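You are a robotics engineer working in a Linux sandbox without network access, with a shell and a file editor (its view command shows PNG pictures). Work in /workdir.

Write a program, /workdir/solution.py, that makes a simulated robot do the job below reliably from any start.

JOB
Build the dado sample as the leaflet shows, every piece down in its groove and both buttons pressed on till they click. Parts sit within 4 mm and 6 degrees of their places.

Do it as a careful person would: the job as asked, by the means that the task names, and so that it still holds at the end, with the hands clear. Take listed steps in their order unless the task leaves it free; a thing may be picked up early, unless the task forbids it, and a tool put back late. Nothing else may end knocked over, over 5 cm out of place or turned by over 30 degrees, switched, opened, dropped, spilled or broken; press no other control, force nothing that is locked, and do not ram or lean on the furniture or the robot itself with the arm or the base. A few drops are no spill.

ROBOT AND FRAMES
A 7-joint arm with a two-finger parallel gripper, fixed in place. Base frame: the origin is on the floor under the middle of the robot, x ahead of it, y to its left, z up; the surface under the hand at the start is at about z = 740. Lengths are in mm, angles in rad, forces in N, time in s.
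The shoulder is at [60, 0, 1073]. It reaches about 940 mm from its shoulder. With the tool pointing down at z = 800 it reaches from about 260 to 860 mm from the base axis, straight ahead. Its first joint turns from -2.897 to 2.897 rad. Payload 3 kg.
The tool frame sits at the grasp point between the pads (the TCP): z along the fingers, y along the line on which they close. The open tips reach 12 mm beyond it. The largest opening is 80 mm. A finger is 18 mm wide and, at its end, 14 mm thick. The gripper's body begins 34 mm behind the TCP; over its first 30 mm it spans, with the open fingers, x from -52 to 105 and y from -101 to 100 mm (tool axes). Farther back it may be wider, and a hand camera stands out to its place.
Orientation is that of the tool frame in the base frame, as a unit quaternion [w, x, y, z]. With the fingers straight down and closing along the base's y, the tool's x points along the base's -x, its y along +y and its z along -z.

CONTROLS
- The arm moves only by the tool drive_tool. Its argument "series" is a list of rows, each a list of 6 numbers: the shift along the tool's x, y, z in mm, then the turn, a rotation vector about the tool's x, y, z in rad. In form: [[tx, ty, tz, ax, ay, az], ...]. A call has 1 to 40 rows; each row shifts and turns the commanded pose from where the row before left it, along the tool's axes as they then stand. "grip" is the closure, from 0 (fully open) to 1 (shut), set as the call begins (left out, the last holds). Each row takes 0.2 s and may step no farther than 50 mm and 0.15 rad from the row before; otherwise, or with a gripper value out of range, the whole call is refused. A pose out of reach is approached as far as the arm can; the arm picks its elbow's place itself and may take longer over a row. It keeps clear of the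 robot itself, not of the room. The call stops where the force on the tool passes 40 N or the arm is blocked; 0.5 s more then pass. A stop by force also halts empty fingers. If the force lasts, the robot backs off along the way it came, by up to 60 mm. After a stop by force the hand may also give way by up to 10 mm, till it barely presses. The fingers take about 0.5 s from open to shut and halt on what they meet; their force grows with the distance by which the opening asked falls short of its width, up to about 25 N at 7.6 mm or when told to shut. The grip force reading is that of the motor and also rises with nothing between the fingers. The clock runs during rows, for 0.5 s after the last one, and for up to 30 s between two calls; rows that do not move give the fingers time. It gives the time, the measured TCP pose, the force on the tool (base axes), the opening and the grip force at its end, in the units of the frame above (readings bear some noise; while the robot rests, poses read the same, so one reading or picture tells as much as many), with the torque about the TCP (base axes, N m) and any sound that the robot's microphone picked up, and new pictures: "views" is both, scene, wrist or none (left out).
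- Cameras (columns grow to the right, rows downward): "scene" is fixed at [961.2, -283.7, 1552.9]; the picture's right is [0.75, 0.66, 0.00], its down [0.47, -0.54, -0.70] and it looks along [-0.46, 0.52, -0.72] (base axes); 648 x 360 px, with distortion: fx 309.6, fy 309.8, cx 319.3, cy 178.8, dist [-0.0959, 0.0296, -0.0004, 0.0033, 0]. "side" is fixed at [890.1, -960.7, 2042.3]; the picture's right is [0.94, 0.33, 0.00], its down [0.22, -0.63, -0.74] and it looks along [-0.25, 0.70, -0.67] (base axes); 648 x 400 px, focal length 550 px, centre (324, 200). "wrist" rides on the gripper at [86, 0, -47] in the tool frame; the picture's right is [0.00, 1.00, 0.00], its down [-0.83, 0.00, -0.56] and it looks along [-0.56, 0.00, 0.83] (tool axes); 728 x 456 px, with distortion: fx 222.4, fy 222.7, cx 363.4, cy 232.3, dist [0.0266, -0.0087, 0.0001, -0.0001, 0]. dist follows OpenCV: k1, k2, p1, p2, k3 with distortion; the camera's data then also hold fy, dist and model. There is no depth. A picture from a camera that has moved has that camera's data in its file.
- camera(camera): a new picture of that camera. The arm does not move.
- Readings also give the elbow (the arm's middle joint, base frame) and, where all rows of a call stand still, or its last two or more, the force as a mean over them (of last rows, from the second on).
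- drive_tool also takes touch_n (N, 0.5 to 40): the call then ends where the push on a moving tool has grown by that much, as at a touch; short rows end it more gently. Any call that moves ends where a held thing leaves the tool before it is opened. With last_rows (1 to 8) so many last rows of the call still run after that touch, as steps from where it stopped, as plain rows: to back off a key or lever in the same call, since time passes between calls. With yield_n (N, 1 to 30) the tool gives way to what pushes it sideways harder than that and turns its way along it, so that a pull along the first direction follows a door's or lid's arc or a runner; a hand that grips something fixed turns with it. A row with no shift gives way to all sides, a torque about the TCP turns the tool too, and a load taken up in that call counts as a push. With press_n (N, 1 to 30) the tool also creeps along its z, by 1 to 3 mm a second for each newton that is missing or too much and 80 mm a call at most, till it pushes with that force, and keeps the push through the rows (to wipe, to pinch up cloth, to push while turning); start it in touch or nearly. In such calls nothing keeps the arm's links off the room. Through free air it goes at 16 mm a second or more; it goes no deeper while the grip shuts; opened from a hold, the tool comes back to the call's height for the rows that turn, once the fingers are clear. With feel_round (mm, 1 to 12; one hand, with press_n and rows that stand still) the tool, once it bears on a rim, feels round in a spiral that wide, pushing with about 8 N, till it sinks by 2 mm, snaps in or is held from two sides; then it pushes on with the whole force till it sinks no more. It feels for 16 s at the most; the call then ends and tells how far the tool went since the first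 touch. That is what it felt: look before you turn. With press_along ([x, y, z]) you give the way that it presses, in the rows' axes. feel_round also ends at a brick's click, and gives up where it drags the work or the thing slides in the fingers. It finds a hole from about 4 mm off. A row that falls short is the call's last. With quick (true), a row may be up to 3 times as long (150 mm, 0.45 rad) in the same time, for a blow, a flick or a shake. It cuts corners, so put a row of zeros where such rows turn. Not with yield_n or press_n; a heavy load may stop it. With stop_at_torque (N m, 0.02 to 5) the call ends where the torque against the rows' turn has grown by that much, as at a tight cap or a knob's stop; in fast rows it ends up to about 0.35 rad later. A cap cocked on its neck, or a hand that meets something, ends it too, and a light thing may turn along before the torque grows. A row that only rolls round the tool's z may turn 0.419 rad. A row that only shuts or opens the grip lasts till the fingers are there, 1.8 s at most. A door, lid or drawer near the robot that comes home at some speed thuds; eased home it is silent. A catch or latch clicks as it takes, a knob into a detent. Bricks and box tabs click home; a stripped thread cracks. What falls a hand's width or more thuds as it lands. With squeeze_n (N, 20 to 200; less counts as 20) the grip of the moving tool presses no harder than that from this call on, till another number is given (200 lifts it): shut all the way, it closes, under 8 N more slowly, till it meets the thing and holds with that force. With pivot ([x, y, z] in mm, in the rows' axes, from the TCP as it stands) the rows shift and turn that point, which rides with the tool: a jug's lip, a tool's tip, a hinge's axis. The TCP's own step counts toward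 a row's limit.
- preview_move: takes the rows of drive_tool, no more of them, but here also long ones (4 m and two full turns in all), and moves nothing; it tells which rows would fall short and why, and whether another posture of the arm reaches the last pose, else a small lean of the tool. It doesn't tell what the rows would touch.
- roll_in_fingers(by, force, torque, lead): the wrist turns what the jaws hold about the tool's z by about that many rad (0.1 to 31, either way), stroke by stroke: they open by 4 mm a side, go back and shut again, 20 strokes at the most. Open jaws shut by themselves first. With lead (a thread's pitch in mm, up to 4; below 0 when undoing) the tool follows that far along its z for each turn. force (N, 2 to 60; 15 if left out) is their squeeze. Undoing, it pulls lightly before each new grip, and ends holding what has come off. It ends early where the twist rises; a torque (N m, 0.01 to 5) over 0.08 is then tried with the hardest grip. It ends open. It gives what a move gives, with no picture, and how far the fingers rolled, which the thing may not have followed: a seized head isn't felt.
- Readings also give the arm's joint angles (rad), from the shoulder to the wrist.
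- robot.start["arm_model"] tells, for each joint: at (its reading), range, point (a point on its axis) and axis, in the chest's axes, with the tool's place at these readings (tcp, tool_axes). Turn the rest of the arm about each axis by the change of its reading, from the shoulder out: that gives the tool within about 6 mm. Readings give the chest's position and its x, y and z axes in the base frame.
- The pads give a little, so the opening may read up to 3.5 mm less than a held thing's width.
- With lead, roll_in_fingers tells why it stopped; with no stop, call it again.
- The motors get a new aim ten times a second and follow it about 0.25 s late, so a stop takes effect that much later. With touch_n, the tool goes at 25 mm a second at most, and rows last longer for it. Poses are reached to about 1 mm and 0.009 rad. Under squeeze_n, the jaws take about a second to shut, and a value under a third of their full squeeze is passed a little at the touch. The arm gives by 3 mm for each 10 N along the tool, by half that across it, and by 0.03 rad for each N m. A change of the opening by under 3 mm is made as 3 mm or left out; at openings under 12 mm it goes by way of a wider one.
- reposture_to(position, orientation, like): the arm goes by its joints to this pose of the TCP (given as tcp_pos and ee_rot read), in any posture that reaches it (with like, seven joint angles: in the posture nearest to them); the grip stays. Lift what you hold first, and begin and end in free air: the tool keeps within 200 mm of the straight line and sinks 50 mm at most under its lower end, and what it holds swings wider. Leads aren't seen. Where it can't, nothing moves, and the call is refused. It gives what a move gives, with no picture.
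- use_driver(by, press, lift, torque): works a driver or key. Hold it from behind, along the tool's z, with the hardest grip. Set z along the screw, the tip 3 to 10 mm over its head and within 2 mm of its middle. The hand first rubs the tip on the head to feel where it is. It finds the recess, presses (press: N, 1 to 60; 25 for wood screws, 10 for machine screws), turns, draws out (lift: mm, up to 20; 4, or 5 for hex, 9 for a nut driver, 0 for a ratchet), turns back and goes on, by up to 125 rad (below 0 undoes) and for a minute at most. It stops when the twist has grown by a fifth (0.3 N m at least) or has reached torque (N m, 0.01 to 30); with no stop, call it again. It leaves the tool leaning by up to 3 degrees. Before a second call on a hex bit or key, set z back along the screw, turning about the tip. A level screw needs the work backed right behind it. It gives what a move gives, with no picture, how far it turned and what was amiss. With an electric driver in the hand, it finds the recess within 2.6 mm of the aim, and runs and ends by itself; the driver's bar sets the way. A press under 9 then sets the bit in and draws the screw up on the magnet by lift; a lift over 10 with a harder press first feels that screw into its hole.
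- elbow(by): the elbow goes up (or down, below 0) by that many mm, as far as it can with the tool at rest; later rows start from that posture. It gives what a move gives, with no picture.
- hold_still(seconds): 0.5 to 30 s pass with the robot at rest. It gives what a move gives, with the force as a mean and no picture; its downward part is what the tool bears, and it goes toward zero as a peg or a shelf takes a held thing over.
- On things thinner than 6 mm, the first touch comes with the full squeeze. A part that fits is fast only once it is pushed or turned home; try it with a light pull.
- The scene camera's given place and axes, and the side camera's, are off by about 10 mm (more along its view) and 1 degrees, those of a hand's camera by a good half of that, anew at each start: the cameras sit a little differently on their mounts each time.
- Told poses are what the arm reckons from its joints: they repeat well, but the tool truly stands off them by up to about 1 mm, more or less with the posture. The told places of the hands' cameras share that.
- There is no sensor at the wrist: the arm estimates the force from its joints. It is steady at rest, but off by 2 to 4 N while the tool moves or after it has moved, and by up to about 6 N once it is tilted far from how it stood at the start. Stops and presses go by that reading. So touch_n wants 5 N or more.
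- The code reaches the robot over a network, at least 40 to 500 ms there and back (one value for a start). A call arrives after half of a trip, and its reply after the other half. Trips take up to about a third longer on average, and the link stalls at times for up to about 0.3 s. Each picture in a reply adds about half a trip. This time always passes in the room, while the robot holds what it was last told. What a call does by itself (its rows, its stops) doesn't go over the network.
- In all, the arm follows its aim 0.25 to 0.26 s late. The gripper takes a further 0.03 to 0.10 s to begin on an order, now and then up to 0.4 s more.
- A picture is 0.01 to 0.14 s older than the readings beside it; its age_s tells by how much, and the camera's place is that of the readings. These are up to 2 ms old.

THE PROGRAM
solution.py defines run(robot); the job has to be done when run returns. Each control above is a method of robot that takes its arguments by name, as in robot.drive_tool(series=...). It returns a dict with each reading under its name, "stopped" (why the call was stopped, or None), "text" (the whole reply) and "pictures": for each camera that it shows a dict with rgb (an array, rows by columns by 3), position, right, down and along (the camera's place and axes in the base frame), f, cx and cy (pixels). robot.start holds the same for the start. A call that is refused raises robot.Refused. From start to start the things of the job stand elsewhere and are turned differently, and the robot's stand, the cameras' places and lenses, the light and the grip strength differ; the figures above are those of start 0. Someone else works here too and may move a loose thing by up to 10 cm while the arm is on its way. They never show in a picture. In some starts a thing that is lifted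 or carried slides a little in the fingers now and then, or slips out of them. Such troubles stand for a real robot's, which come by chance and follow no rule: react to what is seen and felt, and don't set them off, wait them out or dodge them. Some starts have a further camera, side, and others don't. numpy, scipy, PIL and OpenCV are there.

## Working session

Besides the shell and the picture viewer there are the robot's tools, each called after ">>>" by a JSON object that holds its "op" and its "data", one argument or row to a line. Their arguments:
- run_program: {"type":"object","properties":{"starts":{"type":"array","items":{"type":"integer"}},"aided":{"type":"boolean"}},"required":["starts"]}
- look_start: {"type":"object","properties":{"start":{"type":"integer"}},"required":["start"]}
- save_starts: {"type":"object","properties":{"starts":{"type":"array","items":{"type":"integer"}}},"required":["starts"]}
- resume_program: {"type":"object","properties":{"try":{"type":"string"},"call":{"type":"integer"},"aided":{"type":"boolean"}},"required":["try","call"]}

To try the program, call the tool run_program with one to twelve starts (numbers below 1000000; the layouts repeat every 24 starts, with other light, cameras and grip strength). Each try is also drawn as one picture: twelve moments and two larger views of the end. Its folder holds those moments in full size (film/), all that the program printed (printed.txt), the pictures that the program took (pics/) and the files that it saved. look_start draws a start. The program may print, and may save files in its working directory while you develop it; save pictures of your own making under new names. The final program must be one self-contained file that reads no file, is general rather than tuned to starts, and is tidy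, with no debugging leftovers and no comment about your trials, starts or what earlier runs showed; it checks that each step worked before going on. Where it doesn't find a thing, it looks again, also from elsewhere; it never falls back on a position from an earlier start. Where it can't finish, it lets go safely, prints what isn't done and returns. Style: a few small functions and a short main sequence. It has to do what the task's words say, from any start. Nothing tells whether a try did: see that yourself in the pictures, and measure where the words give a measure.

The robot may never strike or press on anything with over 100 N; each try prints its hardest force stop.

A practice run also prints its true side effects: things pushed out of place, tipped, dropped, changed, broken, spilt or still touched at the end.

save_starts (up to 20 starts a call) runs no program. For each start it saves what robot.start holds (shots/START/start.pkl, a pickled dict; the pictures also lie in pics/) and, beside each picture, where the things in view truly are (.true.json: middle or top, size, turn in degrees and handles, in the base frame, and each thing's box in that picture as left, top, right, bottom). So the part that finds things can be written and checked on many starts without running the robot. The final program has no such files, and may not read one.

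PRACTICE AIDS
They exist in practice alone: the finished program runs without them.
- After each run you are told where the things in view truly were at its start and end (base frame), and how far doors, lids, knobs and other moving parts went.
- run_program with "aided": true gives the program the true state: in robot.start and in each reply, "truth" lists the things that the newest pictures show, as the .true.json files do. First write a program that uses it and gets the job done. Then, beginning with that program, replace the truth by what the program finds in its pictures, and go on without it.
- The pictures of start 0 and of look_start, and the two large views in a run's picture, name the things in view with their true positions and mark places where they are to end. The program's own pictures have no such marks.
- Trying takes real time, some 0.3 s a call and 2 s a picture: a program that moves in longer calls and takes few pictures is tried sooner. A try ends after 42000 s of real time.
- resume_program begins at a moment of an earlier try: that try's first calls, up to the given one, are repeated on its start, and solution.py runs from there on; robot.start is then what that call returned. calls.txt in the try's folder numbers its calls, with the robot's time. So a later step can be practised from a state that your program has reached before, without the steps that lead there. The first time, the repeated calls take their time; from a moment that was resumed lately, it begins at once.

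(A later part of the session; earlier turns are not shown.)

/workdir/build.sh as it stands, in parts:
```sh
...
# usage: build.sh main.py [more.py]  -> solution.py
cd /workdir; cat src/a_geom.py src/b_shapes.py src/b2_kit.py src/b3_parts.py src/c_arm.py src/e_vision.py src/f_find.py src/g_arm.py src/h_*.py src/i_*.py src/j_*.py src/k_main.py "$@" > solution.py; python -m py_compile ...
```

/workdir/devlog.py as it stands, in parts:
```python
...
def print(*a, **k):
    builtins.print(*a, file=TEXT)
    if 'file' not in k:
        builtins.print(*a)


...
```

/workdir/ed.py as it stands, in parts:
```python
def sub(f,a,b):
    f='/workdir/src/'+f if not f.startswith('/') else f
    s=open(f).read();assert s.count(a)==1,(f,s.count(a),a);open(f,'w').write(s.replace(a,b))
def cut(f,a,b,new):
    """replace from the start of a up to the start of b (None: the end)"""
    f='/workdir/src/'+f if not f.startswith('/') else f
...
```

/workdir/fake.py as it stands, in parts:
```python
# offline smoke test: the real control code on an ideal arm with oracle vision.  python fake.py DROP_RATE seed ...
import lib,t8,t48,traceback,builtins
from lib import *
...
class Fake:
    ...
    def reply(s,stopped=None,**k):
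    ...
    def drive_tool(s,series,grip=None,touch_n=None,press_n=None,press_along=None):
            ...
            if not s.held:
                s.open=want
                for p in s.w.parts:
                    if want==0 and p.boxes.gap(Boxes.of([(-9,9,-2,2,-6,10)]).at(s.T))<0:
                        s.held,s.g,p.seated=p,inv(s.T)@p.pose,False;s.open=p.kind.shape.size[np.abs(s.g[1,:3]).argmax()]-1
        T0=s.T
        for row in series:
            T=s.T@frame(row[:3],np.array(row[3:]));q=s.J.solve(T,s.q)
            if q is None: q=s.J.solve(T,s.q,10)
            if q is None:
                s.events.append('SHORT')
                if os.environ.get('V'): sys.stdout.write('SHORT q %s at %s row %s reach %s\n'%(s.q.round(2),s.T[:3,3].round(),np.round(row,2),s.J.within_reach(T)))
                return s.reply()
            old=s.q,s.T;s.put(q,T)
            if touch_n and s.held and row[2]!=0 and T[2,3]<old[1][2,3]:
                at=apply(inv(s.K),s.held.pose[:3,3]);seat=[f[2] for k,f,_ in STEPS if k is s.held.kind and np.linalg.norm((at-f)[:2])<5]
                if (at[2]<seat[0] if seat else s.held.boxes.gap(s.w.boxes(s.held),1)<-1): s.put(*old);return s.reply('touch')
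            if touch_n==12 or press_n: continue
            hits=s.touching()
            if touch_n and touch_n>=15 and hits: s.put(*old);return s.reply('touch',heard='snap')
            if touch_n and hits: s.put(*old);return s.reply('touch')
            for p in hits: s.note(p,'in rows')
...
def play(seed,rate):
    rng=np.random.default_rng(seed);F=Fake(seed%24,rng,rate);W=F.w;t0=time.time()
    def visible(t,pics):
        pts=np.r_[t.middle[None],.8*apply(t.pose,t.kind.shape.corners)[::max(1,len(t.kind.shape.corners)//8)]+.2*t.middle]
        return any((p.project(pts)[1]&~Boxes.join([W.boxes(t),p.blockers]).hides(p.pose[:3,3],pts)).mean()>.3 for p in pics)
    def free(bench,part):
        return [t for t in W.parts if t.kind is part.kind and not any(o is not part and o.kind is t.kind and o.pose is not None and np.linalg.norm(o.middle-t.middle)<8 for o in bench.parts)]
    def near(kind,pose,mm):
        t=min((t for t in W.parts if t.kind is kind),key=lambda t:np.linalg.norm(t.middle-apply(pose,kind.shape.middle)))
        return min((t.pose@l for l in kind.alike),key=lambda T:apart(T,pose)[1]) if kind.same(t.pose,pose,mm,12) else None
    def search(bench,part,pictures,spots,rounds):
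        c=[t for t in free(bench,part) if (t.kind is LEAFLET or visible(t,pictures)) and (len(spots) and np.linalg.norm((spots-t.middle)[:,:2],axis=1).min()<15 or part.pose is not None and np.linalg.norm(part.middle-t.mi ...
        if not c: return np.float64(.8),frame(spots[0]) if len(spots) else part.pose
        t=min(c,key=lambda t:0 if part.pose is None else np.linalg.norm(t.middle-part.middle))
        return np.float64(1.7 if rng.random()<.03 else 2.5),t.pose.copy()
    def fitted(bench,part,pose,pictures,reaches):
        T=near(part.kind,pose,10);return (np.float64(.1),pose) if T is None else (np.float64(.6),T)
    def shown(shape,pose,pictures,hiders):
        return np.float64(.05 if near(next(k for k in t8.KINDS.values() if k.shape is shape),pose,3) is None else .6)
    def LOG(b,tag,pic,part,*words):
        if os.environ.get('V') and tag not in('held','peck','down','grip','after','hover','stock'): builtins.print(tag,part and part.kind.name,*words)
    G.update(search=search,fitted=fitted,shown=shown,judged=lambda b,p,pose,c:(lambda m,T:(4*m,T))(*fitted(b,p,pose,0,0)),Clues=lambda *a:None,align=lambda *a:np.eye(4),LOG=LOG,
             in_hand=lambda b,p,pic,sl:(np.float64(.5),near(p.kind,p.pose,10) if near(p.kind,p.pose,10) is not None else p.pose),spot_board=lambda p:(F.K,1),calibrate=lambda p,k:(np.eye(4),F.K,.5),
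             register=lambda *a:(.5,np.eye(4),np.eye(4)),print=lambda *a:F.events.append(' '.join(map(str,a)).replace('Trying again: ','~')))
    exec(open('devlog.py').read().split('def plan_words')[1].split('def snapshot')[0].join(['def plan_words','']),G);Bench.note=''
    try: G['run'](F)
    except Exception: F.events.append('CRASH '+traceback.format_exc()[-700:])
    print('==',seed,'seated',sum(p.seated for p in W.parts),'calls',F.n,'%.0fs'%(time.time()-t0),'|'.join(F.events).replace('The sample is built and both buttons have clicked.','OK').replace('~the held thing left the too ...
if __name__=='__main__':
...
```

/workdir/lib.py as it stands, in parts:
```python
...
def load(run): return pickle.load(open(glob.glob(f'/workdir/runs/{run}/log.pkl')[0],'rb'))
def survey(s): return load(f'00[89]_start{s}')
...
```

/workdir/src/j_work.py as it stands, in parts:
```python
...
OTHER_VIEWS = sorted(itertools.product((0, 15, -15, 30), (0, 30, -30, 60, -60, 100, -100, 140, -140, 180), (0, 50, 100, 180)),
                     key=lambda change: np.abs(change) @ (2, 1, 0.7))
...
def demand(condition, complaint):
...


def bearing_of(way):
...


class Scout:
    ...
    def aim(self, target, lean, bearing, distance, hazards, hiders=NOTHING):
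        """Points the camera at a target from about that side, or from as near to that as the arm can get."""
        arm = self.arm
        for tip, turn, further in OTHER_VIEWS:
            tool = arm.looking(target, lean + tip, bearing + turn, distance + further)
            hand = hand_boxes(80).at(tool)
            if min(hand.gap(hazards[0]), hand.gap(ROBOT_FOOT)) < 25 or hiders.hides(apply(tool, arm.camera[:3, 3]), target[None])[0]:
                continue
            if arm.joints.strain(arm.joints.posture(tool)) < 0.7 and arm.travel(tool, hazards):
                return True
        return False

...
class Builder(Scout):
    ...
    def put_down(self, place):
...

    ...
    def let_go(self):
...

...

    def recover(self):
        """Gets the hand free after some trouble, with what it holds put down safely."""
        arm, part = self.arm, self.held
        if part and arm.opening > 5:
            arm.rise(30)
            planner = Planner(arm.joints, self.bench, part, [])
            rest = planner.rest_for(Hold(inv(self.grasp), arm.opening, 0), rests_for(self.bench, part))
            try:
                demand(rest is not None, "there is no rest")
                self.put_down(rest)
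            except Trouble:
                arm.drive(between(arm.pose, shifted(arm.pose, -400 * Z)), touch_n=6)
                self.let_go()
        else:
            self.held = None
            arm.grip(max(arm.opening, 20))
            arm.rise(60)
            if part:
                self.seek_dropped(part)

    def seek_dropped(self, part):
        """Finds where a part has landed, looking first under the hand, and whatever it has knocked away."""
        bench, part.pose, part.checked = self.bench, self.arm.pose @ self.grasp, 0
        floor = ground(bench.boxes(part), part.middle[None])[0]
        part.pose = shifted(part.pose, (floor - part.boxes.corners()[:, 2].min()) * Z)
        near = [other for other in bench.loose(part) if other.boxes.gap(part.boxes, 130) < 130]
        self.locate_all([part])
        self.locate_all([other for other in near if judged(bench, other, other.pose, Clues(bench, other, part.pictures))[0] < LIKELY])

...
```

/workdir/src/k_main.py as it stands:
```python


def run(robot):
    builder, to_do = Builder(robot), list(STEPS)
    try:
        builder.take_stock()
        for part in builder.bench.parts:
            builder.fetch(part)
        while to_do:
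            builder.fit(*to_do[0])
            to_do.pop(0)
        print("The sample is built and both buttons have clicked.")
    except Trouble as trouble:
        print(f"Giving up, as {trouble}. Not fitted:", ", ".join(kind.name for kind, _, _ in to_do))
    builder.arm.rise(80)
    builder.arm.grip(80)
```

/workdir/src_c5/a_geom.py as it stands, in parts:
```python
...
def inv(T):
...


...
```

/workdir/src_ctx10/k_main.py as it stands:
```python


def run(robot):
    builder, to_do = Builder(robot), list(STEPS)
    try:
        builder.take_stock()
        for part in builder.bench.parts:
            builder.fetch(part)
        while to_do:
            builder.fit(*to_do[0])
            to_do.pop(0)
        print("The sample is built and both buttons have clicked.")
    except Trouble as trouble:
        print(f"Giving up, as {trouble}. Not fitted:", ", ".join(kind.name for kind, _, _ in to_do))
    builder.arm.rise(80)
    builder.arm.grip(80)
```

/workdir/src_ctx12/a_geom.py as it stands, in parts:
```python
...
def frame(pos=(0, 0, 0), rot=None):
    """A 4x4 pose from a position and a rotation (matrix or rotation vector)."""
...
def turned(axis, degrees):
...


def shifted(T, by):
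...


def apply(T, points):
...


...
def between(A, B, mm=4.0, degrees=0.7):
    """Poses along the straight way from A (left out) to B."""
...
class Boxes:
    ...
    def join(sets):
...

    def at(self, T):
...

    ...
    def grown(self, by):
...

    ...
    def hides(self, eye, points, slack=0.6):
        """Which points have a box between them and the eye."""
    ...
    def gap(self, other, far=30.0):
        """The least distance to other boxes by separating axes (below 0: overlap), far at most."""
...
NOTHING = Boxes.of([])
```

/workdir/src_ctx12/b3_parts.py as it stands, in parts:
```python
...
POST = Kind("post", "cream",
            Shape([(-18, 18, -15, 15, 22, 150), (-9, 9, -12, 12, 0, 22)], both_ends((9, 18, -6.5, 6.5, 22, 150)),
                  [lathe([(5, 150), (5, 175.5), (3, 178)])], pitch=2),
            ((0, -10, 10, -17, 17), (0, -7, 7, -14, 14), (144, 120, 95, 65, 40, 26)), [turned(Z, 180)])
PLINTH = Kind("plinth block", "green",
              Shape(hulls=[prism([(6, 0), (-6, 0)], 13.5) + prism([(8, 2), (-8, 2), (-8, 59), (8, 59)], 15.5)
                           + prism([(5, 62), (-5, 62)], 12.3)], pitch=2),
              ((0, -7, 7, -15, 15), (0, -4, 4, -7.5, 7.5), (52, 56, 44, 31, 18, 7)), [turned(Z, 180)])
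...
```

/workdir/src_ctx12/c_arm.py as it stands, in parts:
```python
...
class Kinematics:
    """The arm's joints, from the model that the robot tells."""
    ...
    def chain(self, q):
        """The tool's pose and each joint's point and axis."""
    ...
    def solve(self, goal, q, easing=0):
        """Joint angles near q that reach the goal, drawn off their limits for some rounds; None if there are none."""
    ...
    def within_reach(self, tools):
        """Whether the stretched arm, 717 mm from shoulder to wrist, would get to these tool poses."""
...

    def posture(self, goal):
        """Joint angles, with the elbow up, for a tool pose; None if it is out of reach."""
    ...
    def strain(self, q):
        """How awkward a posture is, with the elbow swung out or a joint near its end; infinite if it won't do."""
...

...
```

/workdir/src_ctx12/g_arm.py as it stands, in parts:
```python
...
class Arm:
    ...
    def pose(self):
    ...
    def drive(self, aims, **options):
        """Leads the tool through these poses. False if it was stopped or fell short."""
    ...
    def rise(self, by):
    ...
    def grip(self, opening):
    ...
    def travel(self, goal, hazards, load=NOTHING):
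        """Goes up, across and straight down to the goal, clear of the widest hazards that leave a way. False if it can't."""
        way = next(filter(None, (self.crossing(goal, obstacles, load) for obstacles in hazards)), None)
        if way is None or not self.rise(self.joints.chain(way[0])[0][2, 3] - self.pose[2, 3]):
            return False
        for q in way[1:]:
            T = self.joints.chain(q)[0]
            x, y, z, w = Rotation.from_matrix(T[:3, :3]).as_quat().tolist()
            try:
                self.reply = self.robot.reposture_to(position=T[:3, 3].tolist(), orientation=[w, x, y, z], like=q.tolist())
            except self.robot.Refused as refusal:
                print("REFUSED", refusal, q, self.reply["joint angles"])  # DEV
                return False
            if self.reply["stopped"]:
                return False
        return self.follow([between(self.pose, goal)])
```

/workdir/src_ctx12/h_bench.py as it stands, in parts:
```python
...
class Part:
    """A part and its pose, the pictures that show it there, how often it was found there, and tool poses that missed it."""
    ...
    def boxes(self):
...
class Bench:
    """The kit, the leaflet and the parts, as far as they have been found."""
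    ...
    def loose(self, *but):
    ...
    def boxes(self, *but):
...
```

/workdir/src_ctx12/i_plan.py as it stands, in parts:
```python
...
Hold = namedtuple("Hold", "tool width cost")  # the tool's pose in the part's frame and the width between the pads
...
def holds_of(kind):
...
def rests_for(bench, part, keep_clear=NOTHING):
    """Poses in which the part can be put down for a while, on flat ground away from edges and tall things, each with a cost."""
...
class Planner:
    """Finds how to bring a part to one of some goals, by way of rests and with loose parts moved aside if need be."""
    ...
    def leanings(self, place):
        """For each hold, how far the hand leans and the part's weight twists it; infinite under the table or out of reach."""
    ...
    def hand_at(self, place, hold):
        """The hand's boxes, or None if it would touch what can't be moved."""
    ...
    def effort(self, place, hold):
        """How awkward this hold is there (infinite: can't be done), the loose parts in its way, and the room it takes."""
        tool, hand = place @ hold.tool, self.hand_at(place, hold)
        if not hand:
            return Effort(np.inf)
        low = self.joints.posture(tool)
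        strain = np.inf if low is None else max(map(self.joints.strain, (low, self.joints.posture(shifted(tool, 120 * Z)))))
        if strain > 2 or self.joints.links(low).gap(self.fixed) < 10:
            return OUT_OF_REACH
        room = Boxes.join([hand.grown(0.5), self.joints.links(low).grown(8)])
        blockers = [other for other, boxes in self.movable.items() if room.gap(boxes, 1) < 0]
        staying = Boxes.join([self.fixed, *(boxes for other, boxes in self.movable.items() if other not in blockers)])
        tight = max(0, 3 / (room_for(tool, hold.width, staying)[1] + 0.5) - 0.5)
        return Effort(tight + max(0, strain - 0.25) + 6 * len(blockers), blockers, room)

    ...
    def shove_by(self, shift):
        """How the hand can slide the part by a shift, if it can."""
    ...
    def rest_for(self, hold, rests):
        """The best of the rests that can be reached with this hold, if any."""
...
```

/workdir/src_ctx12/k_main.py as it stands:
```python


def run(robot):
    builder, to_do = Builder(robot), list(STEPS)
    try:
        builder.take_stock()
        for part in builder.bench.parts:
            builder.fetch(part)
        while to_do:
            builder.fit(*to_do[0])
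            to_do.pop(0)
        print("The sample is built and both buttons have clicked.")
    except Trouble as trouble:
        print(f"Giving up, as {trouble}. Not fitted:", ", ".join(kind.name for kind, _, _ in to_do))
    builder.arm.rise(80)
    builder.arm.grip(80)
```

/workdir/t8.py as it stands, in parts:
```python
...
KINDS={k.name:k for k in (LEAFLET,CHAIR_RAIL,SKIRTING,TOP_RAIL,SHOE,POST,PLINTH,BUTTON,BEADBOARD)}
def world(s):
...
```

```bash
cd /workdir && export OMP_NUM_THREADS=1; python - <<'EOF'
s=open('fake.py').read()
s=s.replace("if q is None: s.events.append('SHORT');return s.reply()","""if q is None: q=s.J.solve(T,s.q,10)
            if q is None:
                s.events.append('SHORT')
                if os.environ.get('V'): sys.stdout.write('SHORT q %s at %s row %s reach %s\\n'%(s.q.round(2),s.T[:3,3].round(),np.round(row,2),s.J.within_reach(T)))
                return s.reply()""").replace("print(tag,part and part.kind.name,*words)","builtins.print(tag,part and part.kind.name,*words)")
s=s.replace("import lib,t8,t48,traceback","import lib,t8,t48,traceback,builtins")
open('fake.py','w').write(s)
EOF
(V=1 python fake.py 0.15 39 46 2>&1 | grep -E 'SHORT|==' | cut -c1-200 | uniq | head -12) & V=1 python fake.py 0.15 43 32 > o2.txt 2>&1; wait; grep -B7 '^==' o2.txt | cut -c1-220; python -c "
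from lib import *
J=Kinematics(survey(15)[0]);print(J.low,J.high)"
```

```text
SHORT q [ 0.67  0.4  -0.04  2.2  -1.76  0.2   2.08] at [499. 369. 850.] row [ 5.45 -0.    7.78 -0.    0.   -0.  ] reach True
SHORT q [ 0.31  0.46  0.33  2.2  -1.85  0.33  2.08] at [499. 369. 835.] row [ 2.15 -0.    3.07 -0.    0.   -0.  ] reach True
SHORT q [ 0.67  0.4  -0.04  2.2  -1.76  0.2   2.08] at [499. 369. 850.] row [ 5.45 -0.    7.78 -0.    0.   -0.  ] reach True
SHORT q [ 0.31  0.46  0.33  2.2  -1.85  0.33  2.08] at [499. 369. 835.] row [ 2.15 -0.    3.07 -0.    0.   -0.  ] reach True
== 39 seated 7 calls 852 42s DROP beadb [-361. -151.    6.] up [-0. -1. -0.]|~|SHORT|SHORT|SHORT|SHORT|SHORT|SHORT|SHORT|SHORT|SHORT|SHORT|SHORT|SHORT|SHORT|~the fingers don't get round the plinth blo
SHORT q [ 1.25  0.13 -0.16  2.48 -1.63  0.26  2.07] at [263. 456. 892.] row [15.09 -0.   21.55 -0.   -0.    0.  ] reach True
SHORT q [ 1.21  0.06 -0.11  2.51 -1.51  0.28  1.94] at [263. 456. 915.] row [15.31  0.   21.86 -0.   -0.    0.  ] reach True
== 46 seated 4 calls 498 25s DROP skirt [-6.  4. 36.] up [ 0.  1. -0.]|~|shove skirt|SHORT|~there is no way for the arm|SHORT|~there is no way for the arm|SHORT|~there is no way for the arm|SHORT|~the
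base None 0.50 [0.0 -0.0 0.0|-0 -0 -0]
base None 0.50 [0.0 -0.0 0.0|-0 -0 -0]
base None 0.50 [0.0 -0.0 0.0|-0 -0 -0]
base None 0.50 [0.0 -0.0 0.0|-0 -0 -0]
base None 0.50 [0.0 -0.0 0.0|-0 -0 -0]
base None 0.50 [0.0 -0.0 0.0|-0 -0 -0]
base None 0.50 [0.0 -0.0 0.0|-0 -0 -0]
== 43 seated 4 calls 473 16s DROP plint [102. -16.  38.] up [ 0. -1. -0.]|~|DROP butto [  68. -230.   11.] up [ 0. -1.  0.]|~|DROP post [-371. -126.   26.] up [1.  0.  0.1]|~|~there is no way to take the plinth block|~th
--
base None 0.50 [0.0 0.0 -0.0|-0 0 0]
base None 0.50 [0.0 0.0 -0.0|-0 0 0]
base None 0.50 [0.0 0.0 -0.0|-0 0 0]
base None 0.50 [0.0 0.0 -0.0|-0 0 0]
base None 0.50 [0.0 0.0 -0.0|-0 0 0]
base None 0.50 [0.0 0.0 -0.0|-0 0 0]
SHORT q [ 0.45  0.97 -0.01  0.53 -0.05  1.8  -0.35] at [ 733.  309. 1076.] row [  3.21  -0.04 -19.74   0.     0.    -0.  ] reach False
== 32 seated 11 calls 1023 53s MOVE post [ 326. -164.   89.]|DROP plint [ 216. -102.   26.] up [0. 1. 0.]|~|DROP beadb [-19. -79.  24.] up [0.5 0.9 0.1]|~|DROP top r [-391.   11.   35.] up [-0.2 -0.   1. ]|~|DROP beadb [
[-2.86 -1.73 -2.86  0.1  -2.86 -0.58 -3.65] [2.86 1.73 2.86 3.04 2.86 3.12 2.08]
```

```bash
cd /workdir && export OMP_NUM_THREADS=1; grep -h -o -E ' w [0-9.]+ .+' runs/029_*/calls.log runs/030_*/calls.log | sed -E 's/ w [0-9.]+ //; s/[0-9.]+/N/g' | sort | uniq -c | sort -rn | head; grep -h 'keys' runs/030_*/calls.log | sed -E 's/[0-9.]+/N/g' | cut -c1-160 | sort | uniq -c | sort -rn | head -12; grep -h 'left the' runs/030_*/calls.log | grep -o ' w [0-9.]*' | tr '\n' ' '
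```

```text
    401 stopped in row N: the force on the tool changed by as much as was ask
    283 stopped in row N: the force on the tool changed by as much as was aske
     16 stopped in row N: the held thing left the tool; the commanded pose is 
      2 the held thing left the tool; the commanded pose is now the measured o
      1 stopped in row N: the force on the tool passed its limit at N N (the 
     12    keys {}
     10    keys {'heard': 'snap', 'stopped in row N': "the force on the tool changed by as much as was asked; the commanded pose now lies on the row's line, as far alon
      8    keys {'stopped in row N': "the force on the tool changed by as much as was asked; the commanded pose now lies on the row's line, as far along as the tool got
      2    keys {'heard': 'thud'}
      1    keys {'stopped in row N': 'the held thing left the tool; the commanded pose is now the measured one', 'heard': 'thud'}
      1    keys {'out of reach, approached as far as the arm can': 'row N (row N: the arm is stretched; short by N mm and N rad)'}
      1    keys {'heard': 'thud', 'stopped in row N': 'the held thing left the tool; the commanded pose is now the measured one'}
 w 0.0  w 0.0  w 0.0  w 0.0  w 0.0  w 0.0  w 0.0  w 0.0  w 0.0  w 1.0  w 0.0  w 0.0  w 0.0  w 0.0  w 0.0  w 0.0 
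```

```bash
cd /workdir && export OMP_NUM_THREADS=1; python - <<'EOF'
from ed import *
sub('g_arm.py','''        if way is None or not self.rise(self.joints.chain(way[0])[0][2, 3] - self.pose[2, 3]):
            return False
        for q in way[1:]:
''','''        risen = way is not None and self.rise(self.joints.chain(way[0])[0][2, 3] - self.pose[2, 3])
        if way is None or self.reply["stopped"]:
            return False
        for q in way[int(risen):]:
''')
sub('j_work.py','''        for tip, turn, further in OTHER_VIEWS:
''','''        for boxes, (tip, turn, further) in itertools.product((hiders, NOTHING), OTHER_VIEWS):
''')
sub('j_work.py','''< 25 or hiders.hides(''','''< 25 or boxes.hides(''')
cut('j_work.py','''    def recover(self):''','''    def seek_dropped(''','''    def set_down(self):
        """Puts the held part on a rest, or else on whatever is under it."""
        arm, part = self.arm, self.held
        arm.rise(30)
        rest = Planner(arm.joints, self.bench, part, []).rest_for(Hold(inv(self.grasp), arm.opening, 0), rests_for(self.bench, part))
        try:
            demand(rest is not None, "there is no rest")
            self.put_down(rest)
        except Trouble:
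            if arm.opening > 5:
                arm.drive(between(arm.pose, shifted(arm.pose, -400 * Z)), touch_n=6)
                self.let_go()

    def recover(self):
        """Gets the hand free after some trouble, and finds what it has lost."""
        if self.held and self.arm.opening > 5:
            self.set_down()
        lost, self.held = self.held, None
        self.arm.grip(max(self.arm.opening, 20))
        self.arm.rise(40)
        if lost:
            self.seek_dropped(lost)

''')
sub('i_plan.py','''        blockers = [other for other, boxes in self.movable.items() if room.gap(boxes, 1) < 0]
''','''        lifted = self.part.kind.shape.bulk.at(shifted(place, 7 * Z)).grown(-2.5)
        blockers = [other for other, boxes in self.movable.items() if min(room.gap(boxes, 1), lifted.gap(other.boxes, 1)) < 0]
''')
s=open('fake.py').read()
s=s.replace("if q is None: q=s.J.solve(T,s.q,10)","if q is None: q=s.J.solve(T,s.q,10)\n            if q is None: q=s.J.posture(T)")
s=s.replace("    print('==',seed,","    if 'Giving' in F.events[-1]+''.join(F.events[-3:]): b=Bench.last;pickle.dump((seed%24,[(p.kind.name,p.pose,p.seated) for p in b.parts]),open(f'cache/fail{seed}.pkl','wb'))\n    ev=[e for k,e in enumerate(F.events) if e not in F.events[max(0,k-2):k] or e.startswith('~the held')];F.events=[e.split('. Not fitted')[0] for e in ev]\n    print('==',seed,")
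s=s.replace("def search(bench,part,pictures,spots,rounds):\n","def search(bench,part,pictures,spots,rounds):\n        Bench.last=bench\n")
open('fake.py','w').write(s)
EOF
cat ed.py; grep -n "def hides" -A12 src/a_geom.py; sed -n '/^    def set_down/,/^    def seek_dropped/p' src/j_work.py | tail -5
```

```text
def sub(f,a,b):
    f='/workdir/src/'+f if not f.startswith('/') else f
    s=open(f).read();assert s.count(a)==1,(f,s.count(a),a);open(f,'w').write(s.replace(a,b))
def cut(f,a,b,new):
    """replace from the start of a up to the start of b (None: the end)"""
    f='/workdir/src/'+f if not f.startswith('/') else f
    s=open(f).read();assert s.count(a)==1,(f,s.count(a),a);i=s.index(a);j=len(s) if b is None else s.index(b,i+1);open(f,'w').write(s[:i]+new+s[j:])
98:    def hides(self, eye, points, slack=0.6):
99-        """Which points have a box between them and the eye."""
100-        way, to_box = points - eye, self.c - eye
101-        reach = np.linalg.norm(way, axis=1)
102-        n, b = np.nonzero((to_box ** 2).sum(1) - (way @ to_box.T / reach[:, None]) ** 2 < (self.h ** 2).sum(1))
103-        start, way = self.local(eye[None])[0][b], np.einsum("nji,nj->ni", self.R[b], way[n]) + 1e-9
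104-        low, high = (-self.h[b] - start) / way, (self.h[b] - start) / way
105-        inside = np.minimum(np.maximum(low, high).min(1), 1) - np.maximum(np.minimum(low, high).max(1), 0)
106-        return np.bincount(n[inside * reach[n] > slack], minlength=len(points)) > 0
107-
108-    def gap(self, other, far=30.0):
109-        """The least distance to other boxes by separating axes (below 0: overlap), far at most."""
110-        spread = [np.einsum("bij,bj->bi", np.abs(s.R), s.h) for s in (self, other)]
        self.arm.rise(40)
        if lost:
            self.seek_dropped(lost)

    def seek_dropped(self, part):
```

```bash
cd /workdir && export OMP_NUM_THREADS=1; sed -i 's/        self.arm.rise(40)\n        if lost/X/' src/j_work.py; python - <<'EOF'
from ed import *
sub('j_work.py','''        self.arm.rise(40)
        if lost''','''        self.arm.rise(60)
        if lost''')
EOF
cat > ffmt.sh <<'EOF'
#!/bin/bash
# only failures, last events
cat "$@" | sed 's/  */ /g' | awk '{n=gsub(/DROP/,"DROP"); d+=n; t++; if ($0 ~ /Giving|CRASH/) {f++; s=$0; if (length(s)>420) s=substr($0,1,22) " ... " substr($0,length($0)-380); print s} else if ($0 ~ /HIT/) {match($0,/HIT[^|]*/); print $2, substr($0,RSTART,RLENGTH)}} END {print t " runs " d " drops " f " failed"}'
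EOF
chmod +x ffmt.sh; timeout 575 python fake.py 0.15 24 27 29 30 32 33 36 37 39 42 43 46 > o1.txt 2>&1 & timeout 575 python fake.py 0.15 $(seq 48 60) > o2.txt 2>&1; wait; ./ffmt.sh o1.txt o2.txt
```

```text
== 24 seated 14 calls 751 50s MOVE butto [ 403. -248. 9.]|DROP top r [ 5. 30. 44.] up [-0. -0. -1.]|~|~there is no way to take the top rail|Giving up, as the top rail can't be fitted
== 29 seated 3 calls 315 18s MOVE post [-327. -144. 89.]|DROP post [169. 57. 38.] up [-0.3 -0.9 -0.3]|~|~there is no way to take the post|Giving up, as the post can't be fitted
== 30 seated 12 calls 829 47s DROP plint [ 138. -198. 8.] up [-0. 1. 0.]|~|MOVE plint [ 172. -135. 8.]|DROP beadb [-228. 36. 25.] up [-0. -1. -0.3]|~|~there is no way to take the beadboard|Giving up, as the beadboard can't be fitted
== 32 seated 11 calls 1259 61s MOVE post [ 326. -164. 89.]|DROP plint [ 216. -102. 26.] up [0. 1. 0.]|~|DROP beadb [-19. -79. 24.] up [0.5 0.9 0.1]|~|DROP top r [-391. 11. 35.] up [-0.2 -0. 1. ]|~|DROP beadb [ -88. -139. 6.] up [ 0. -1. 0.]|~|DROP beadb [-317. -84. 23.] up [0. 1. 0.]|~|~there is no way for the arm|DROP beadb [ -45. -147. 6.] up [0. 1. 0.]|Giving up, as the beadboard can't be fitted
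== 33 seated 4 calls 635 36s MOVE skirt [ 24. -158. 24.]|shove shoe |shove top r|HIT skirt in rows|shove skirt|~the plinth block doesn't get down to its rest|DROP plint [-205. -111. 8.] up [-0. 1. -0.]|~there is no way to take the plinth block|Giving up, as the plinth block can't be fitted
== 36 seated 7 calls 561 32s MOVE top r [ -73. -189. 14.]|DROP beadb [-93. 68. 33.] up [-0.1 1. -0.1]|~|~there is no way to take the beadboard|Giving up, as the beadboard can't be fitted
== 37 seated 6 calls 902 30s DROP post [-157. 11. 45.] up [-0. 1. -0.]|~|DROP post [ -62. -136. 44.] up [-0. 1. -0.]|~|DROP post [ -37. -113. 29.] up [-0.2 1. -0.1]|~|DROP post [-469. -33. 19.] up [ 1. -0. 0.1]|~|DROP beadb [-374. -127. 15.] up [0. 1. 0.2]|~|DROP beadb [-168. 79. 2.] up [0.3 1. 0. ]|~|~there is no way to take the beadboard|Giving up, as the beadboard can't be fitted
== 39 seated 11 calls 816 35s DROP beadb [-361. -151. 6.] up [-0. -1. -0.]|~|DROP beadb [-327. -137. 18.] up [ 0. -1. 0.2]|~|DROP beadb [65. 74. 20.] up [ 0.3 -0.9 -0.3]|~|~there is no way to take the beadboard|SHORT|Giving up, as the beadboard can't be fitted
== 42 seated 13 calls 737 34s DROP beadb [89. 92. 17.] up [ 0.2 -0.9 -0.3]|~|~there is no way to take the beadboard|Giving up, as the beadboard can't be fitted
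== 46 seated 4 calls 498 22s DROP skirt [-6. 4. 36.] up [ 0. 1. -0.]|~|shove skirt|SHORT|~there is no way for the arm|Giving up, as the plinth block can't be fitted
48 HIT chair in rows
== 49 seated 13 calls 895 50s MOVE post [-329. -201. 89.]|DROP post [-316. -122. 28.] up [-0.9 0.4 -0. ]|~|DROP beadb [-319. -57. 23.] up [-0.1 1. 0. ]|~|DROP beadb [201. 75. 9.] up [ 0. 1. -0.2]|~|~there is no way to take the beadboard|Giving up, as the beadboard can't be fitted
== 53 seated 13 calls 776 32s MOVE post [ 457. -159. 80.]|DROP post [405. -80. 28.] up [-1. 0. -0.2]|~|SHORT|DROP beadb [99. 75. 3.] up [0.2 1. 0. ]|~|~there is no way to take the beadboard|Giving up, as the beadboard can't be fitted|SHORT
== 54 seated 15 calls  ... 4. -168. 24.]|DROP beadb [-41. 59. 36.] up [ 0. 1. -0.]|~|DROP beadb [ 305. -132. 23.] up [ 0. -1. 0.]|~|DROP beadb [ -14. -101. 23.] up [ 0.2 -1. 0.2]|~|DROP beadb [ 15. -186. 6.] up [ 0. -1. -0.]|~|DROP chair [ -64. -211. 23.] up [-0. -1. 0.]|~|DROP chair [ 53. -91. 29.] up [0.1 0.3 1. ]|~|~the fingers don't get round the chair rail|Giving up, as the chair rail can't be fitted
== 55 seated 5 calls 9 ... 0.2]|~|DROP shoe [ 68. -174. 38.] up [-0. -0. 1.]|~|DROP plint [ 166. -224. 27.] up [-0. -1. -0.]|~|DROP top r [231. -74. 30.] up [ 0.1 -1. -0. ]|~|DROP plint [ 66. -126. 8.] up [-0. -1. 0.]|~|DROP plint [ 35. -181. 8.] up [ 0. -1. -0.]|~|DROP plint [ 86. -202. 19.] up [ 0.3 -0.9 0.2]|~|DROP top r [ 353. -113. 27.] up [-0. 1. -0.]|~|Giving up, as the plinth block can't be fitted
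== 56 seated 11 calls 969 34s DROP skirt [11. 25. 54.] up [-0. 0. 1.]|~|DROP beadb [-66. -96. 22.] up [-0.3 -0.9 0.1]|~|~there is no way for the arm|DROP beadb [-156. -114. 21.] up [0. 1. 0.2]|Giving up, as the beadboard can't be fitted
== 57 seated 6 calls 790 41s DROP plint [-421. -124. 8.] up [ 0. -1. 0.]|~|DROP post [ 160. -231. 36.] up [-1. 0. 0.]|~|DROP beadb [-114. -80. 27.] up [ 0.1 -1. 0.3]|~|DROP plint [162. -88. 22.] up [0. 0.9 0.4]|~|~there is no way to take the beadboard|Giving up, as the beadboard can't be fitted
22 runs 88 drops 16 failed
```

```bash
cd /workdir && export OMP_NUM_THREADS=1; cat > diag.py <<'EOF'
import t8
from lib import *
def state(seed):
    s,parts=pickle.load(open(f'cache/fail{seed}.pkl','rb'));_,K,b=t8.world(s);b.parts=[]
    for n,T,se in parts: b.parts.append(Part(t8.KINDS[n],T));b.parts[-1].seated=se
    return K,b,Kinematics(survey(s)[0])
def diag(seed,at):
    K,b,J=state(seed);p=min(b.loose(),key=lambda p:np.linalg.norm(apply(inv(K),p.middle)[:2]-at))
    P=Planner(J,b,p,b.loose(p));n=np.zeros(4,int)
    for l in p.kind.alike:
        T=p.pose@l;c=P.leanings(T);tools=T@P.tools
        for k in np.flatnonzero((tools[:,2,2]<.03)&(np.abs(tools[:,2,1])<.65)):
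            h=P.hand_at(T,P.holds[k]) is not None;n+=(1,h,h and c[k]<np.inf,h and c[k]<np.inf and P.effort(T,P.holds[k]).cost<np.inf)
    sh=[(l,t) for l in (20,50) for t in range(0,360,45) if P.shove_by(l*turned(Z,bearing_of(p.pose[:3,np.abs(p.pose[2,:3]).argmin()])+t)[:3,0])]
    R=(inv(K)@p.pose)[:3,:3]
    print(seed,p.kind.name[:5],apply(inv(K),p.middle).round(),'long',R[:,p.kind.shape.size.argmax()].round(1),'r %.0f'%np.linalg.norm((p.middle-J.points[1])[:2]),'holds/clear/reach/ok',n,'shoves',sh,flush=True)
if __name__=='__main__':
  for a in [(24,(5,30)),(29,(169,57)),(30,(-228,36)),(33,(-205,-111)),(36,(-93,68)),(37,(-168,79)),(39,(65,74)),(42,(89,92)),(49,(201,75)),(53,(99,75))]: diag(*a)
EOF
python diag.py; (V=1 python fake.py 0.15 56 2>&1 | tail -22 | cut -c1-170)
```

```text
24 top r [ 5. 30. 44.] long [1. 0. 0.] r 666 holds/clear/reach/ok [80  0  0  0] shoves []
29 post [169.  57.  38.] long [-0.7  0.7 -0.3] r 831 holds/clear/reach/ok [902 680  20  20] shoves [(20, 45), (20, 225), (20, 315), (50, 45), (50, 225)]
30 beadb [-228.   36.   25.] long [-0.7  0.7 -0.3] r 673 holds/clear/reach/ok [1130    0    0    0] shoves [(20, 45), (20, 135), (20, 315), (50, 135)]
33 plint [-205. -111.    8.] long [-0. -1.  0.] r 566 holds/clear/reach/ok [1968    0    0    0] shoves [(20, 180)]
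36 beadb [-93.  68.  33.] long [ 0.7  0.7 -0.1] r 753 holds/clear/reach/ok [1130    0    0    0] shoves [(20, 0), (20, 270), (50, 0), (50, 270)]
37 beadb [-168.   79.    2.] long [-1.  -0.2  0. ] r 707 holds/clear/reach/ok [1130    0    0    0] shoves [(20, 0), (50, 0)]
39 beadb [65. 74. 20.] long [ 0.8  0.6 -0.3] r 811 holds/clear/reach/ok [1130  166    0    0] shoves []
42 beadb [89. 92. 17.] long [ 0.6  0.8 -0.3] r 833 holds/clear/reach/ok [1130  208    0    0] shoves []
49 beadb [201.  75.   9.] long [-0.5  0.8 -0.2] r 748 holds/clear/reach/ok [1130   99   42    0] shoves [(20, 45), (20, 90), (20, 135), (20, 270), (50, 90), (50, 270)]
53 beadb [99. 75.  3.] long [-1.  -0.1  0. ] r 828 holds/clear/reach/ok [1130    0    0    0] shoves []
locate beadboard 2.5 @(-124,-156,61) tilt 0 yaw 0 moved 0.2
plan beadboard lean 0/0 gap 12.0/12.0 at [ -2.   0. 115.] w12 @(54,-0,79) tilt 0 yaw 0
locate beadboard 2.5 @(-156,-114,21) tilt 76 yaw -161 moved 65.9
locate beadboard 2.5 @(-156,-114,21) tilt 76 yaw -161 moved 0.0
base None 0.50 [0.0 0.0 -0.0|-0 0 0]
base None 0.50 [0.0 0.0 -0.0|-0 0 0]
locate beadboard 2.5 @(-156,-114,21) tilt 76 yaw -161 moved 0.0
plan beadboard lean -14/90 gap 4.8/12.0 at [  0.  -7. 100.] w40 VIA @(-156,-164,61) tilt 0 yaw 30
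floor beadboard [0.0 -0.0 -0.2|-0 -0 0] True
plan beadboard lean 0/0 gap 12.0/12.0 at [ -2.   0. 115.] w12 @(54,-0,79) tilt 0 yaw 0
floor beadboard [0.0 -0.0 -0.2|-0 -0 0] True
base None 0.50 [0.0 0.0 -0.0|-0 0 0]
base None 0.50 [0.0 0.0 -0.0|-0 0 0]
locate beadboard 2.5 @(-124,-156,61) tilt 180 yaw 0 moved 0.2
plan beadboard lean 0/0 gap 12.0/12.0 at [ -2.   0. 115.] w12 @(54,-0,79) tilt 0 yaw 0
floor beadboard [0.0 -0.0 -0.2|-0 -0 0] True
base None 0.50 [0.0 0.0 -0.0|-0 0 0]
base None 0.50 [0.0 0.0 -0.0|-0 0 0]
locate beadboard 2.5 @(-124,-156,61) tilt 180 yaw 0 moved 0.2
plan beadboard lean 0/0 gap 12.0/12.0 at [ -2.   0. 115.] w12 @(54,-0,79) tilt 0 yaw 0
floor beadboard [0.0 -0.0 -0.2|-0 -0 0] True
== 56 seated 11 calls 969 37s DROP skirt [11. 25. 54.] up [-0.  0.  1.]|~|DROP beadb [-66. -96.  22.] up [-0.3 -0.9  0.1]|~|~there is no way for the arm|DROP beadb [-156.
```

```bash
cd /workdir && export OMP_NUM_THREADS=1; sed -i 's/ev=\[e for k,e in enumerate(F.events) if e not in F.events\[max(0,k-2):k\] or e.startswith(.~the held.)\]/ev=[e if e not in F.events[max(0,k-2):k] else "+" for k,e in enumerate(F.events)]/' fake.py; timeout 575 python fake.py 0 $(seq 0 11) > o1.txt 2>&1 & timeout 575 python fake.py 0 $(seq 12 23) > o2.txt 2>&1; wait; cat o1.txt o2.txt | cut -c1-300
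```

```text
== 0 seated 18 calls 730 40s OK
== 1 seated 18 calls 719 26s shove chair|OK
== 2 seated 18 calls 741 31s OK
== 3 seated 18 calls 759 28s OK
== 4 seated 18 calls 742 38s OK|SHORT
== 5 seated 18 calls 700 29s OK
== 6 seated 18 calls 764 37s OK
== 7 seated 18 calls 726 27s OK
== 8 seated 11 calls 785 33s ~there is no way for the arm|+|+|+|+|+|Giving up, as the beadboard can't be fitted
== 9 seated 18 calls 782 31s OK
== 10 seated 18 calls 790 38s OK
== 11 seated 18 calls 944 45s OK
== 12 seated 18 calls 749 36s OK
== 13 seated 18 calls 855 32s shove chair|OK
== 14 seated 18 calls 753 31s OK
== 15 seated 18 calls 785 35s OK
== 16 seated 18 calls 785 33s OK
== 17 seated 18 calls 843 34s OK
== 18 seated 18 calls 755 35s OK
== 19 seated 18 calls 792 29s OK
== 20 seated 18 calls 702 27s OK
== 21 seated 18 calls 781 49s OK
== 22 seated 4 calls 373 20s SHORT|~there is no way for the arm|+|+|+|+|+|+|+|+|+|+|Giving up, as the plinth block can't be fitted
== 23 seated 18 calls 703 41s OK
```

```bash
cd /workdir && export OMP_NUM_THREADS=1; V=1 python fake.py 0 22 2>&1 | grep -E 'plan plinth|SHORT' | cut -c1-170 | head -5; cat > t72.py <<'EOF'
import t8
from lib import *
for s in (22,15,9,0,12,7):
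  _,K,b=t8.world(s);J=Kinematics(survey(s)[0]);hs=holds_of(PLINTH)
  for x in (-156,156):
    goal=K@frame((x,-27,20))
    ok=[]
    b.parts=[Part(POST,K@frame((x,0,8)))];b.parts[0].seated=True;p=Part(PLINTH,K@frame((0,-150,0)));P=Planner(J,b,p,[]);c=P.leanings(goal)
    for k in np.argsort(c)[:400]:
        if np.isfinite(c[k]) and P.hand_at(goal,hs[k]): ok.append(k)
    seen=set()
    for k in ok:
        T=goal@hs[k].tool;key=(round(np.degrees(np.arccos(-T[2,2]))*np.sign(T[2,0])),round(bearing_of((inv(K)@T)[:3,2])))
        if key in seen or len(seen)>1: continue
        seen.add(key);Q=[J.posture(shifted(T,h*Z)) for h in range(0,201,25)]
        print(s,x,key,' '.join('None' if q is None else '%.1f(%.1f,%.1f,%.1f,%.1f)'%(J.strain(q),*q[[2,4,5,6]]) for q in Q[::2]),'|',' '.join('%.1f'%J.strain(q) for q in Q))
EOF
python t72.py
```

```text
plan plinth block lean -35/-35 gap 12.0/-15.0 at [ 0. -9. 54.] w31 @(-156,-27,51) tilt 0 yaw 0 BLOCKED by bead
plan plinth block lean -35/-35 gap 12.0/2.1 at [ 0. -9. 54.] w31 @(-156,-27,51) tilt 0 yaw 0
SHORT q [ 1.25  0.13 -0.16  2.48 -1.63  0.26  2.07] at [263. 456. 892.] row [15.09 -0.   21.55 -0.   -0.    0.  ] reach True
plan plinth block lean -35/-35 gap 12.0/2.1 at [ 0. -9. 54.] w31 @(-156,-27,51) tilt 0 yaw 0
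SHORT q [ 1.21  0.06 -0.11  2.51 -1.51  0.28  1.94] at [263. 456. 915.] row [15.31  0.   21.86 -0.   -0.    0.  ] reach True
```

```bash
cd /workdir && export OMP_NUM_THREADS=1; sed -i 's/np.argsort(c)\[:400\]/np.argsort(c)/' t72.py; python t72.py
```

```text
22 -156 (-35, 90) 0.1(0.1,0.0,-0.3,-0.2) 0.2(0.2,0.1,-0.2,-0.2) 0.2(0.2,0.1,-0.1,-0.2) 0.1(0.1,0.2,0.0,-0.3) 0.0(0.0,0.2,0.1,-0.3) | 0.1 0.2 0.2 0.2 0.2 0.2 0.1 0.1 0.0
22 -156 (-45, 90) inf(0.2,-0.0,-0.5,-0.2) 1.3(0.2,-0.0,-0.5,-0.1) 0.5(0.2,-0.0,-0.4,-0.1) 0.3(0.3,-0.0,-0.3,-0.1) 0.4(0.4,0.2,-0.1,-0.3) | inf inf 1.3 0.9 0.5 0.3 0.3 0.4 0.4
22 156 (-35, 90) 0.4(0.4,0.6,0.1,-1.2) 0.3(0.3,0.6,0.2,-1.2) 0.2(0.2,0.7,0.3,-1.1) 0.2(0.2,0.6,0.4,-1.1) 0.1(0.1,0.6,0.5,-1.0) | 0.4 0.4 0.3 0.3 0.2 0.2 0.2 0.1 0.1
22 156 (-45, 90) 0.7(0.7,0.6,-0.1,-1.5) 0.6(0.6,0.9,0.0,-1.6) 0.5(0.5,1.0,0.2,-1.6) 0.3(0.3,1.0,0.3,-1.5) 0.2(0.2,0.9,0.4,-1.4) | 0.7 0.7 0.6 0.6 0.5 0.4 0.3 0.3 0.2
15 -156 (-35, 90) 0.2(-0.2,-0.1,-0.2,0.3) 0.2(-0.2,-0.2,-0.1,0.4) 0.2(-0.2,-0.2,0.0,0.4) 0.1(-0.1,-0.3,0.1,0.4) 0.1(-0.1,-0.3,0.2,0.4) | 0.2 0.2 0.2 0.2 0.2 0.2 0.1 0.1 0.1
15 -156 (-45, 90) 0.9(-0.3,0.0,-0.4,0.3) 0.4(-0.3,-0.0,-0.3,0.3) 0.4(-0.4,-0.1,-0.3,0.3) 0.4(-0.4,-0.2,-0.2,0.4) 0.3(-0.3,-0.4,-0.0,0.6) | 0.9 0.7 0.4 0.3 0.4 0.4 0.4 0.4 0.3
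15 156 (-35, 90) 0.4(0.4,0.3,-0.1,-0.7) 0.3(0.3,0.4,0.0,-0.8) 0.3(0.3,0.5,0.1,-0.8) 0.2(0.2,0.5,0.2,-0.7) 0.1(0.1,0.4,0.3,-0.7) | 0.4 0.3 0.3 0.3 0.3 0.2 0.2 0.1 0.1
15 156 (-45, 90) 0.6(0.6,0.1,-0.3,-0.7) 0.6(0.6,0.2,-0.2,-0.8) 0.6(0.6,0.4,-0.1,-0.9) 0.5(0.5,0.7,-0.0,-1.1) 0.3(0.3,0.8,0.1,-1.1) | 0.6 0.6 0.6 0.6 0.6 0.6 0.5 0.4 0.3
9 -156 (-35, 90) 0.1(0.1,0.0,-0.3,-0.1) 0.1(0.1,0.0,-0.2,-0.1) 0.1(0.1,0.1,-0.1,-0.2) 0.1(0.1,0.2,0.0,-0.2) 0.0(0.0,0.2,0.1,-0.2) | 0.1 0.1 0.1 0.1 0.1 0.1 0.1 0.1 0.0
9 -156 (-45, 90) inf(0.1,-0.0,-0.5,-0.1) 1.2(0.1,-0.0,-0.5,-0.1) 0.5(0.2,-0.0,-0.4,-0.1) 0.2(0.2,-0.0,-0.3,-0.1) 0.3(0.3,0.1,-0.1,-0.2) | inf inf 1.2 0.9 0.5 0.2 0.2 0.3 0.3
9 156 (-35, 90) 0.4(0.4,0.6,0.1,-1.2) 0.3(0.3,0.7,0.2,-1.2) 0.2(0.2,0.7,0.3,-1.1) 0.2(0.2,0.6,0.4,-1.1) 0.1(0.1,0.6,0.5,-1.0) | 0.4 0.4 0.3 0.3 0.2 0.2 0.2 0.1 0.1
9 156 (-45, 90) 0.8(0.8,0.6,-0.1,-1.4) 0.7(0.7,0.8,-0.0,-1.5) 0.5(0.5,1.0,0.1,-1.6) 0.3(0.3,1.0,0.2,-1.5) 0.2(0.2,1.0,0.3,-1.4) | 0.8 0.7 0.7 0.6 0.5 0.4 0.3 0.3 0.2
0 -156 (-35, 90) 0.6(-0.2,-0.0,-0.4,0.1) 0.2(-0.2,-0.0,-0.3,0.1) 0.3(-0.3,-0.1,-0.2,0.2) 0.2(-0.2,-0.4,-0.0,0.5) 0.0(-0.0,-0.3,0.1,0.3) | 0.6 0.2 0.2 0.2 0.3 0.3 0.2 0.1 0.0
0 -156 (-45, 90) None inf(-0.2,0.0,-0.5,0.1) 1.2(-0.3,0.1,-0.4,0.1) 0.3(-0.3,0.2,-0.3,-0.0) 0.5(-0.5,0.7,-0.2,-0.5) | inf inf inf 1.6 1.2 0.7 0.3 0.3 0.5
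0 156 (-35, 90) 0.6(0.6,0.5,-0.1,-1.1) 0.6(0.6,0.8,-0.0,-1.3) 0.3(0.3,0.9,0.1,-1.3) 0.2(0.2,0.8,0.2,-1.2) 0.1(0.1,0.7,0.3,-1.0) | 0.6 0.6 0.6 0.5 0.3 0.2 0.2 0.1 0.1
0 156 (-45, 90) 1.0(0.8,0.2,-0.4,-1.0) 1.0(1.0,0.5,-0.3,-1.2) 1.0(1.0,1.1,-0.2,-1.7) 0.4(0.4,1.4,0.2,-1.8) 0.2(0.2,1.2,0.2,-1.5) | 1.0 0.9 1.0 1.0 1.0 0.5 0.4 0.3 0.2
12 -156 (-35, 90) 0.1(0.1,0.0,-0.3,-0.2) 0.2(0.2,0.1,-0.2,-0.2) 0.2(0.2,0.1,-0.1,-0.2) 0.1(0.1,0.2,0.0,-0.3) 0.0(0.0,0.2,0.1,-0.3) | 0.1 0.2 0.2 0.2 0.2 0.2 0.1 0.1 0.0
12 -156 (-45, 90) inf(0.2,-0.0,-0.5,-0.2) 1.3(0.2,-0.0,-0.5,-0.1) 0.5(0.2,-0.0,-0.4,-0.1) 0.3(0.3,-0.0,-0.3,-0.1) 0.4(0.4,0.2,-0.1,-0.3) | inf inf 1.3 0.9 0.5 0.3 0.3 0.4 0.4
12 156 (-35, 90) 0.4(0.4,0.6,0.1,-1.2) 0.3(0.3,0.6,0.2,-1.2) 0.2(0.2,0.7,0.3,-1.1) 0.2(0.2,0.6,0.4,-1.1) 0.1(0.1,0.6,0.5,-1.0) | 0.4 0.3 0.3 0.3 0.2 0.2 0.2 0.1 0.1
12 156 (-45, 90) 0.7(0.7,0.6,-0.1,-1.5) 0.6(0.6,0.9,0.0,-1.6) 0.5(0.5,1.0,0.2,-1.6) 0.3(0.3,1.0,0.3,-1.5) 0.2(0.2,0.9,0.4,-1.4) | 0.7 0.7 0.6 0.6 0.5 0.4 0.3 0.3 0.2
7 -156 (-35, 90) 0.5(-0.5,-0.4,-0.1,0.9) 0.4(-0.4,-0.6,0.0,1.0) 0.3(-0.3,-0.7,0.1,1.0) 0.2(-0.2,-0.7,0.2,1.0) 0.1(-0.1,-0.6,0.3,0.9) | 0.5 0.5 0.4 0.4 0.3 0.2 0.2 0.1 0.1
7 -156 (-45, 90) 0.7(-0.7,-0.2,-0.3,0.9) 0.8(-0.8,-0.3,-0.2,1.0) 0.8(-0.8,-0.7,-0.2,1.2) 0.5(-0.5,-1.1,0.1,1.5) 0.3(-0.3,-1.1,0.2,1.3) | 0.7 0.7 0.8 0.8 0.8 0.8 0.5 0.4 0.3
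7 156 (-35, 90) 0.2(0.2,0.0,-0.3,-0.2) 0.2(0.2,0.1,-0.2,-0.2) 0.2(0.2,0.2,-0.1,-0.3) 0.1(0.1,0.3,0.0,-0.4) 0.1(0.1,0.3,0.1,-0.3) | 0.2 0.2 0.2 0.2 0.2 0.2 0.1 0.1 0.1
7 156 (-45, 90) inf(0.2,-0.0,-0.5,-0.2) 1.2(0.2,-0.0,-0.4,-0.2) 0.5(0.3,-0.0,-0.4,-0.2) 0.4(0.4,-0.0,-0.2,-0.2) 0.5(0.5,0.3,-0.1,-0.4) | inf 1.5 1.2 0.9 0.5 0.3 0.4 0.4 0.5
```

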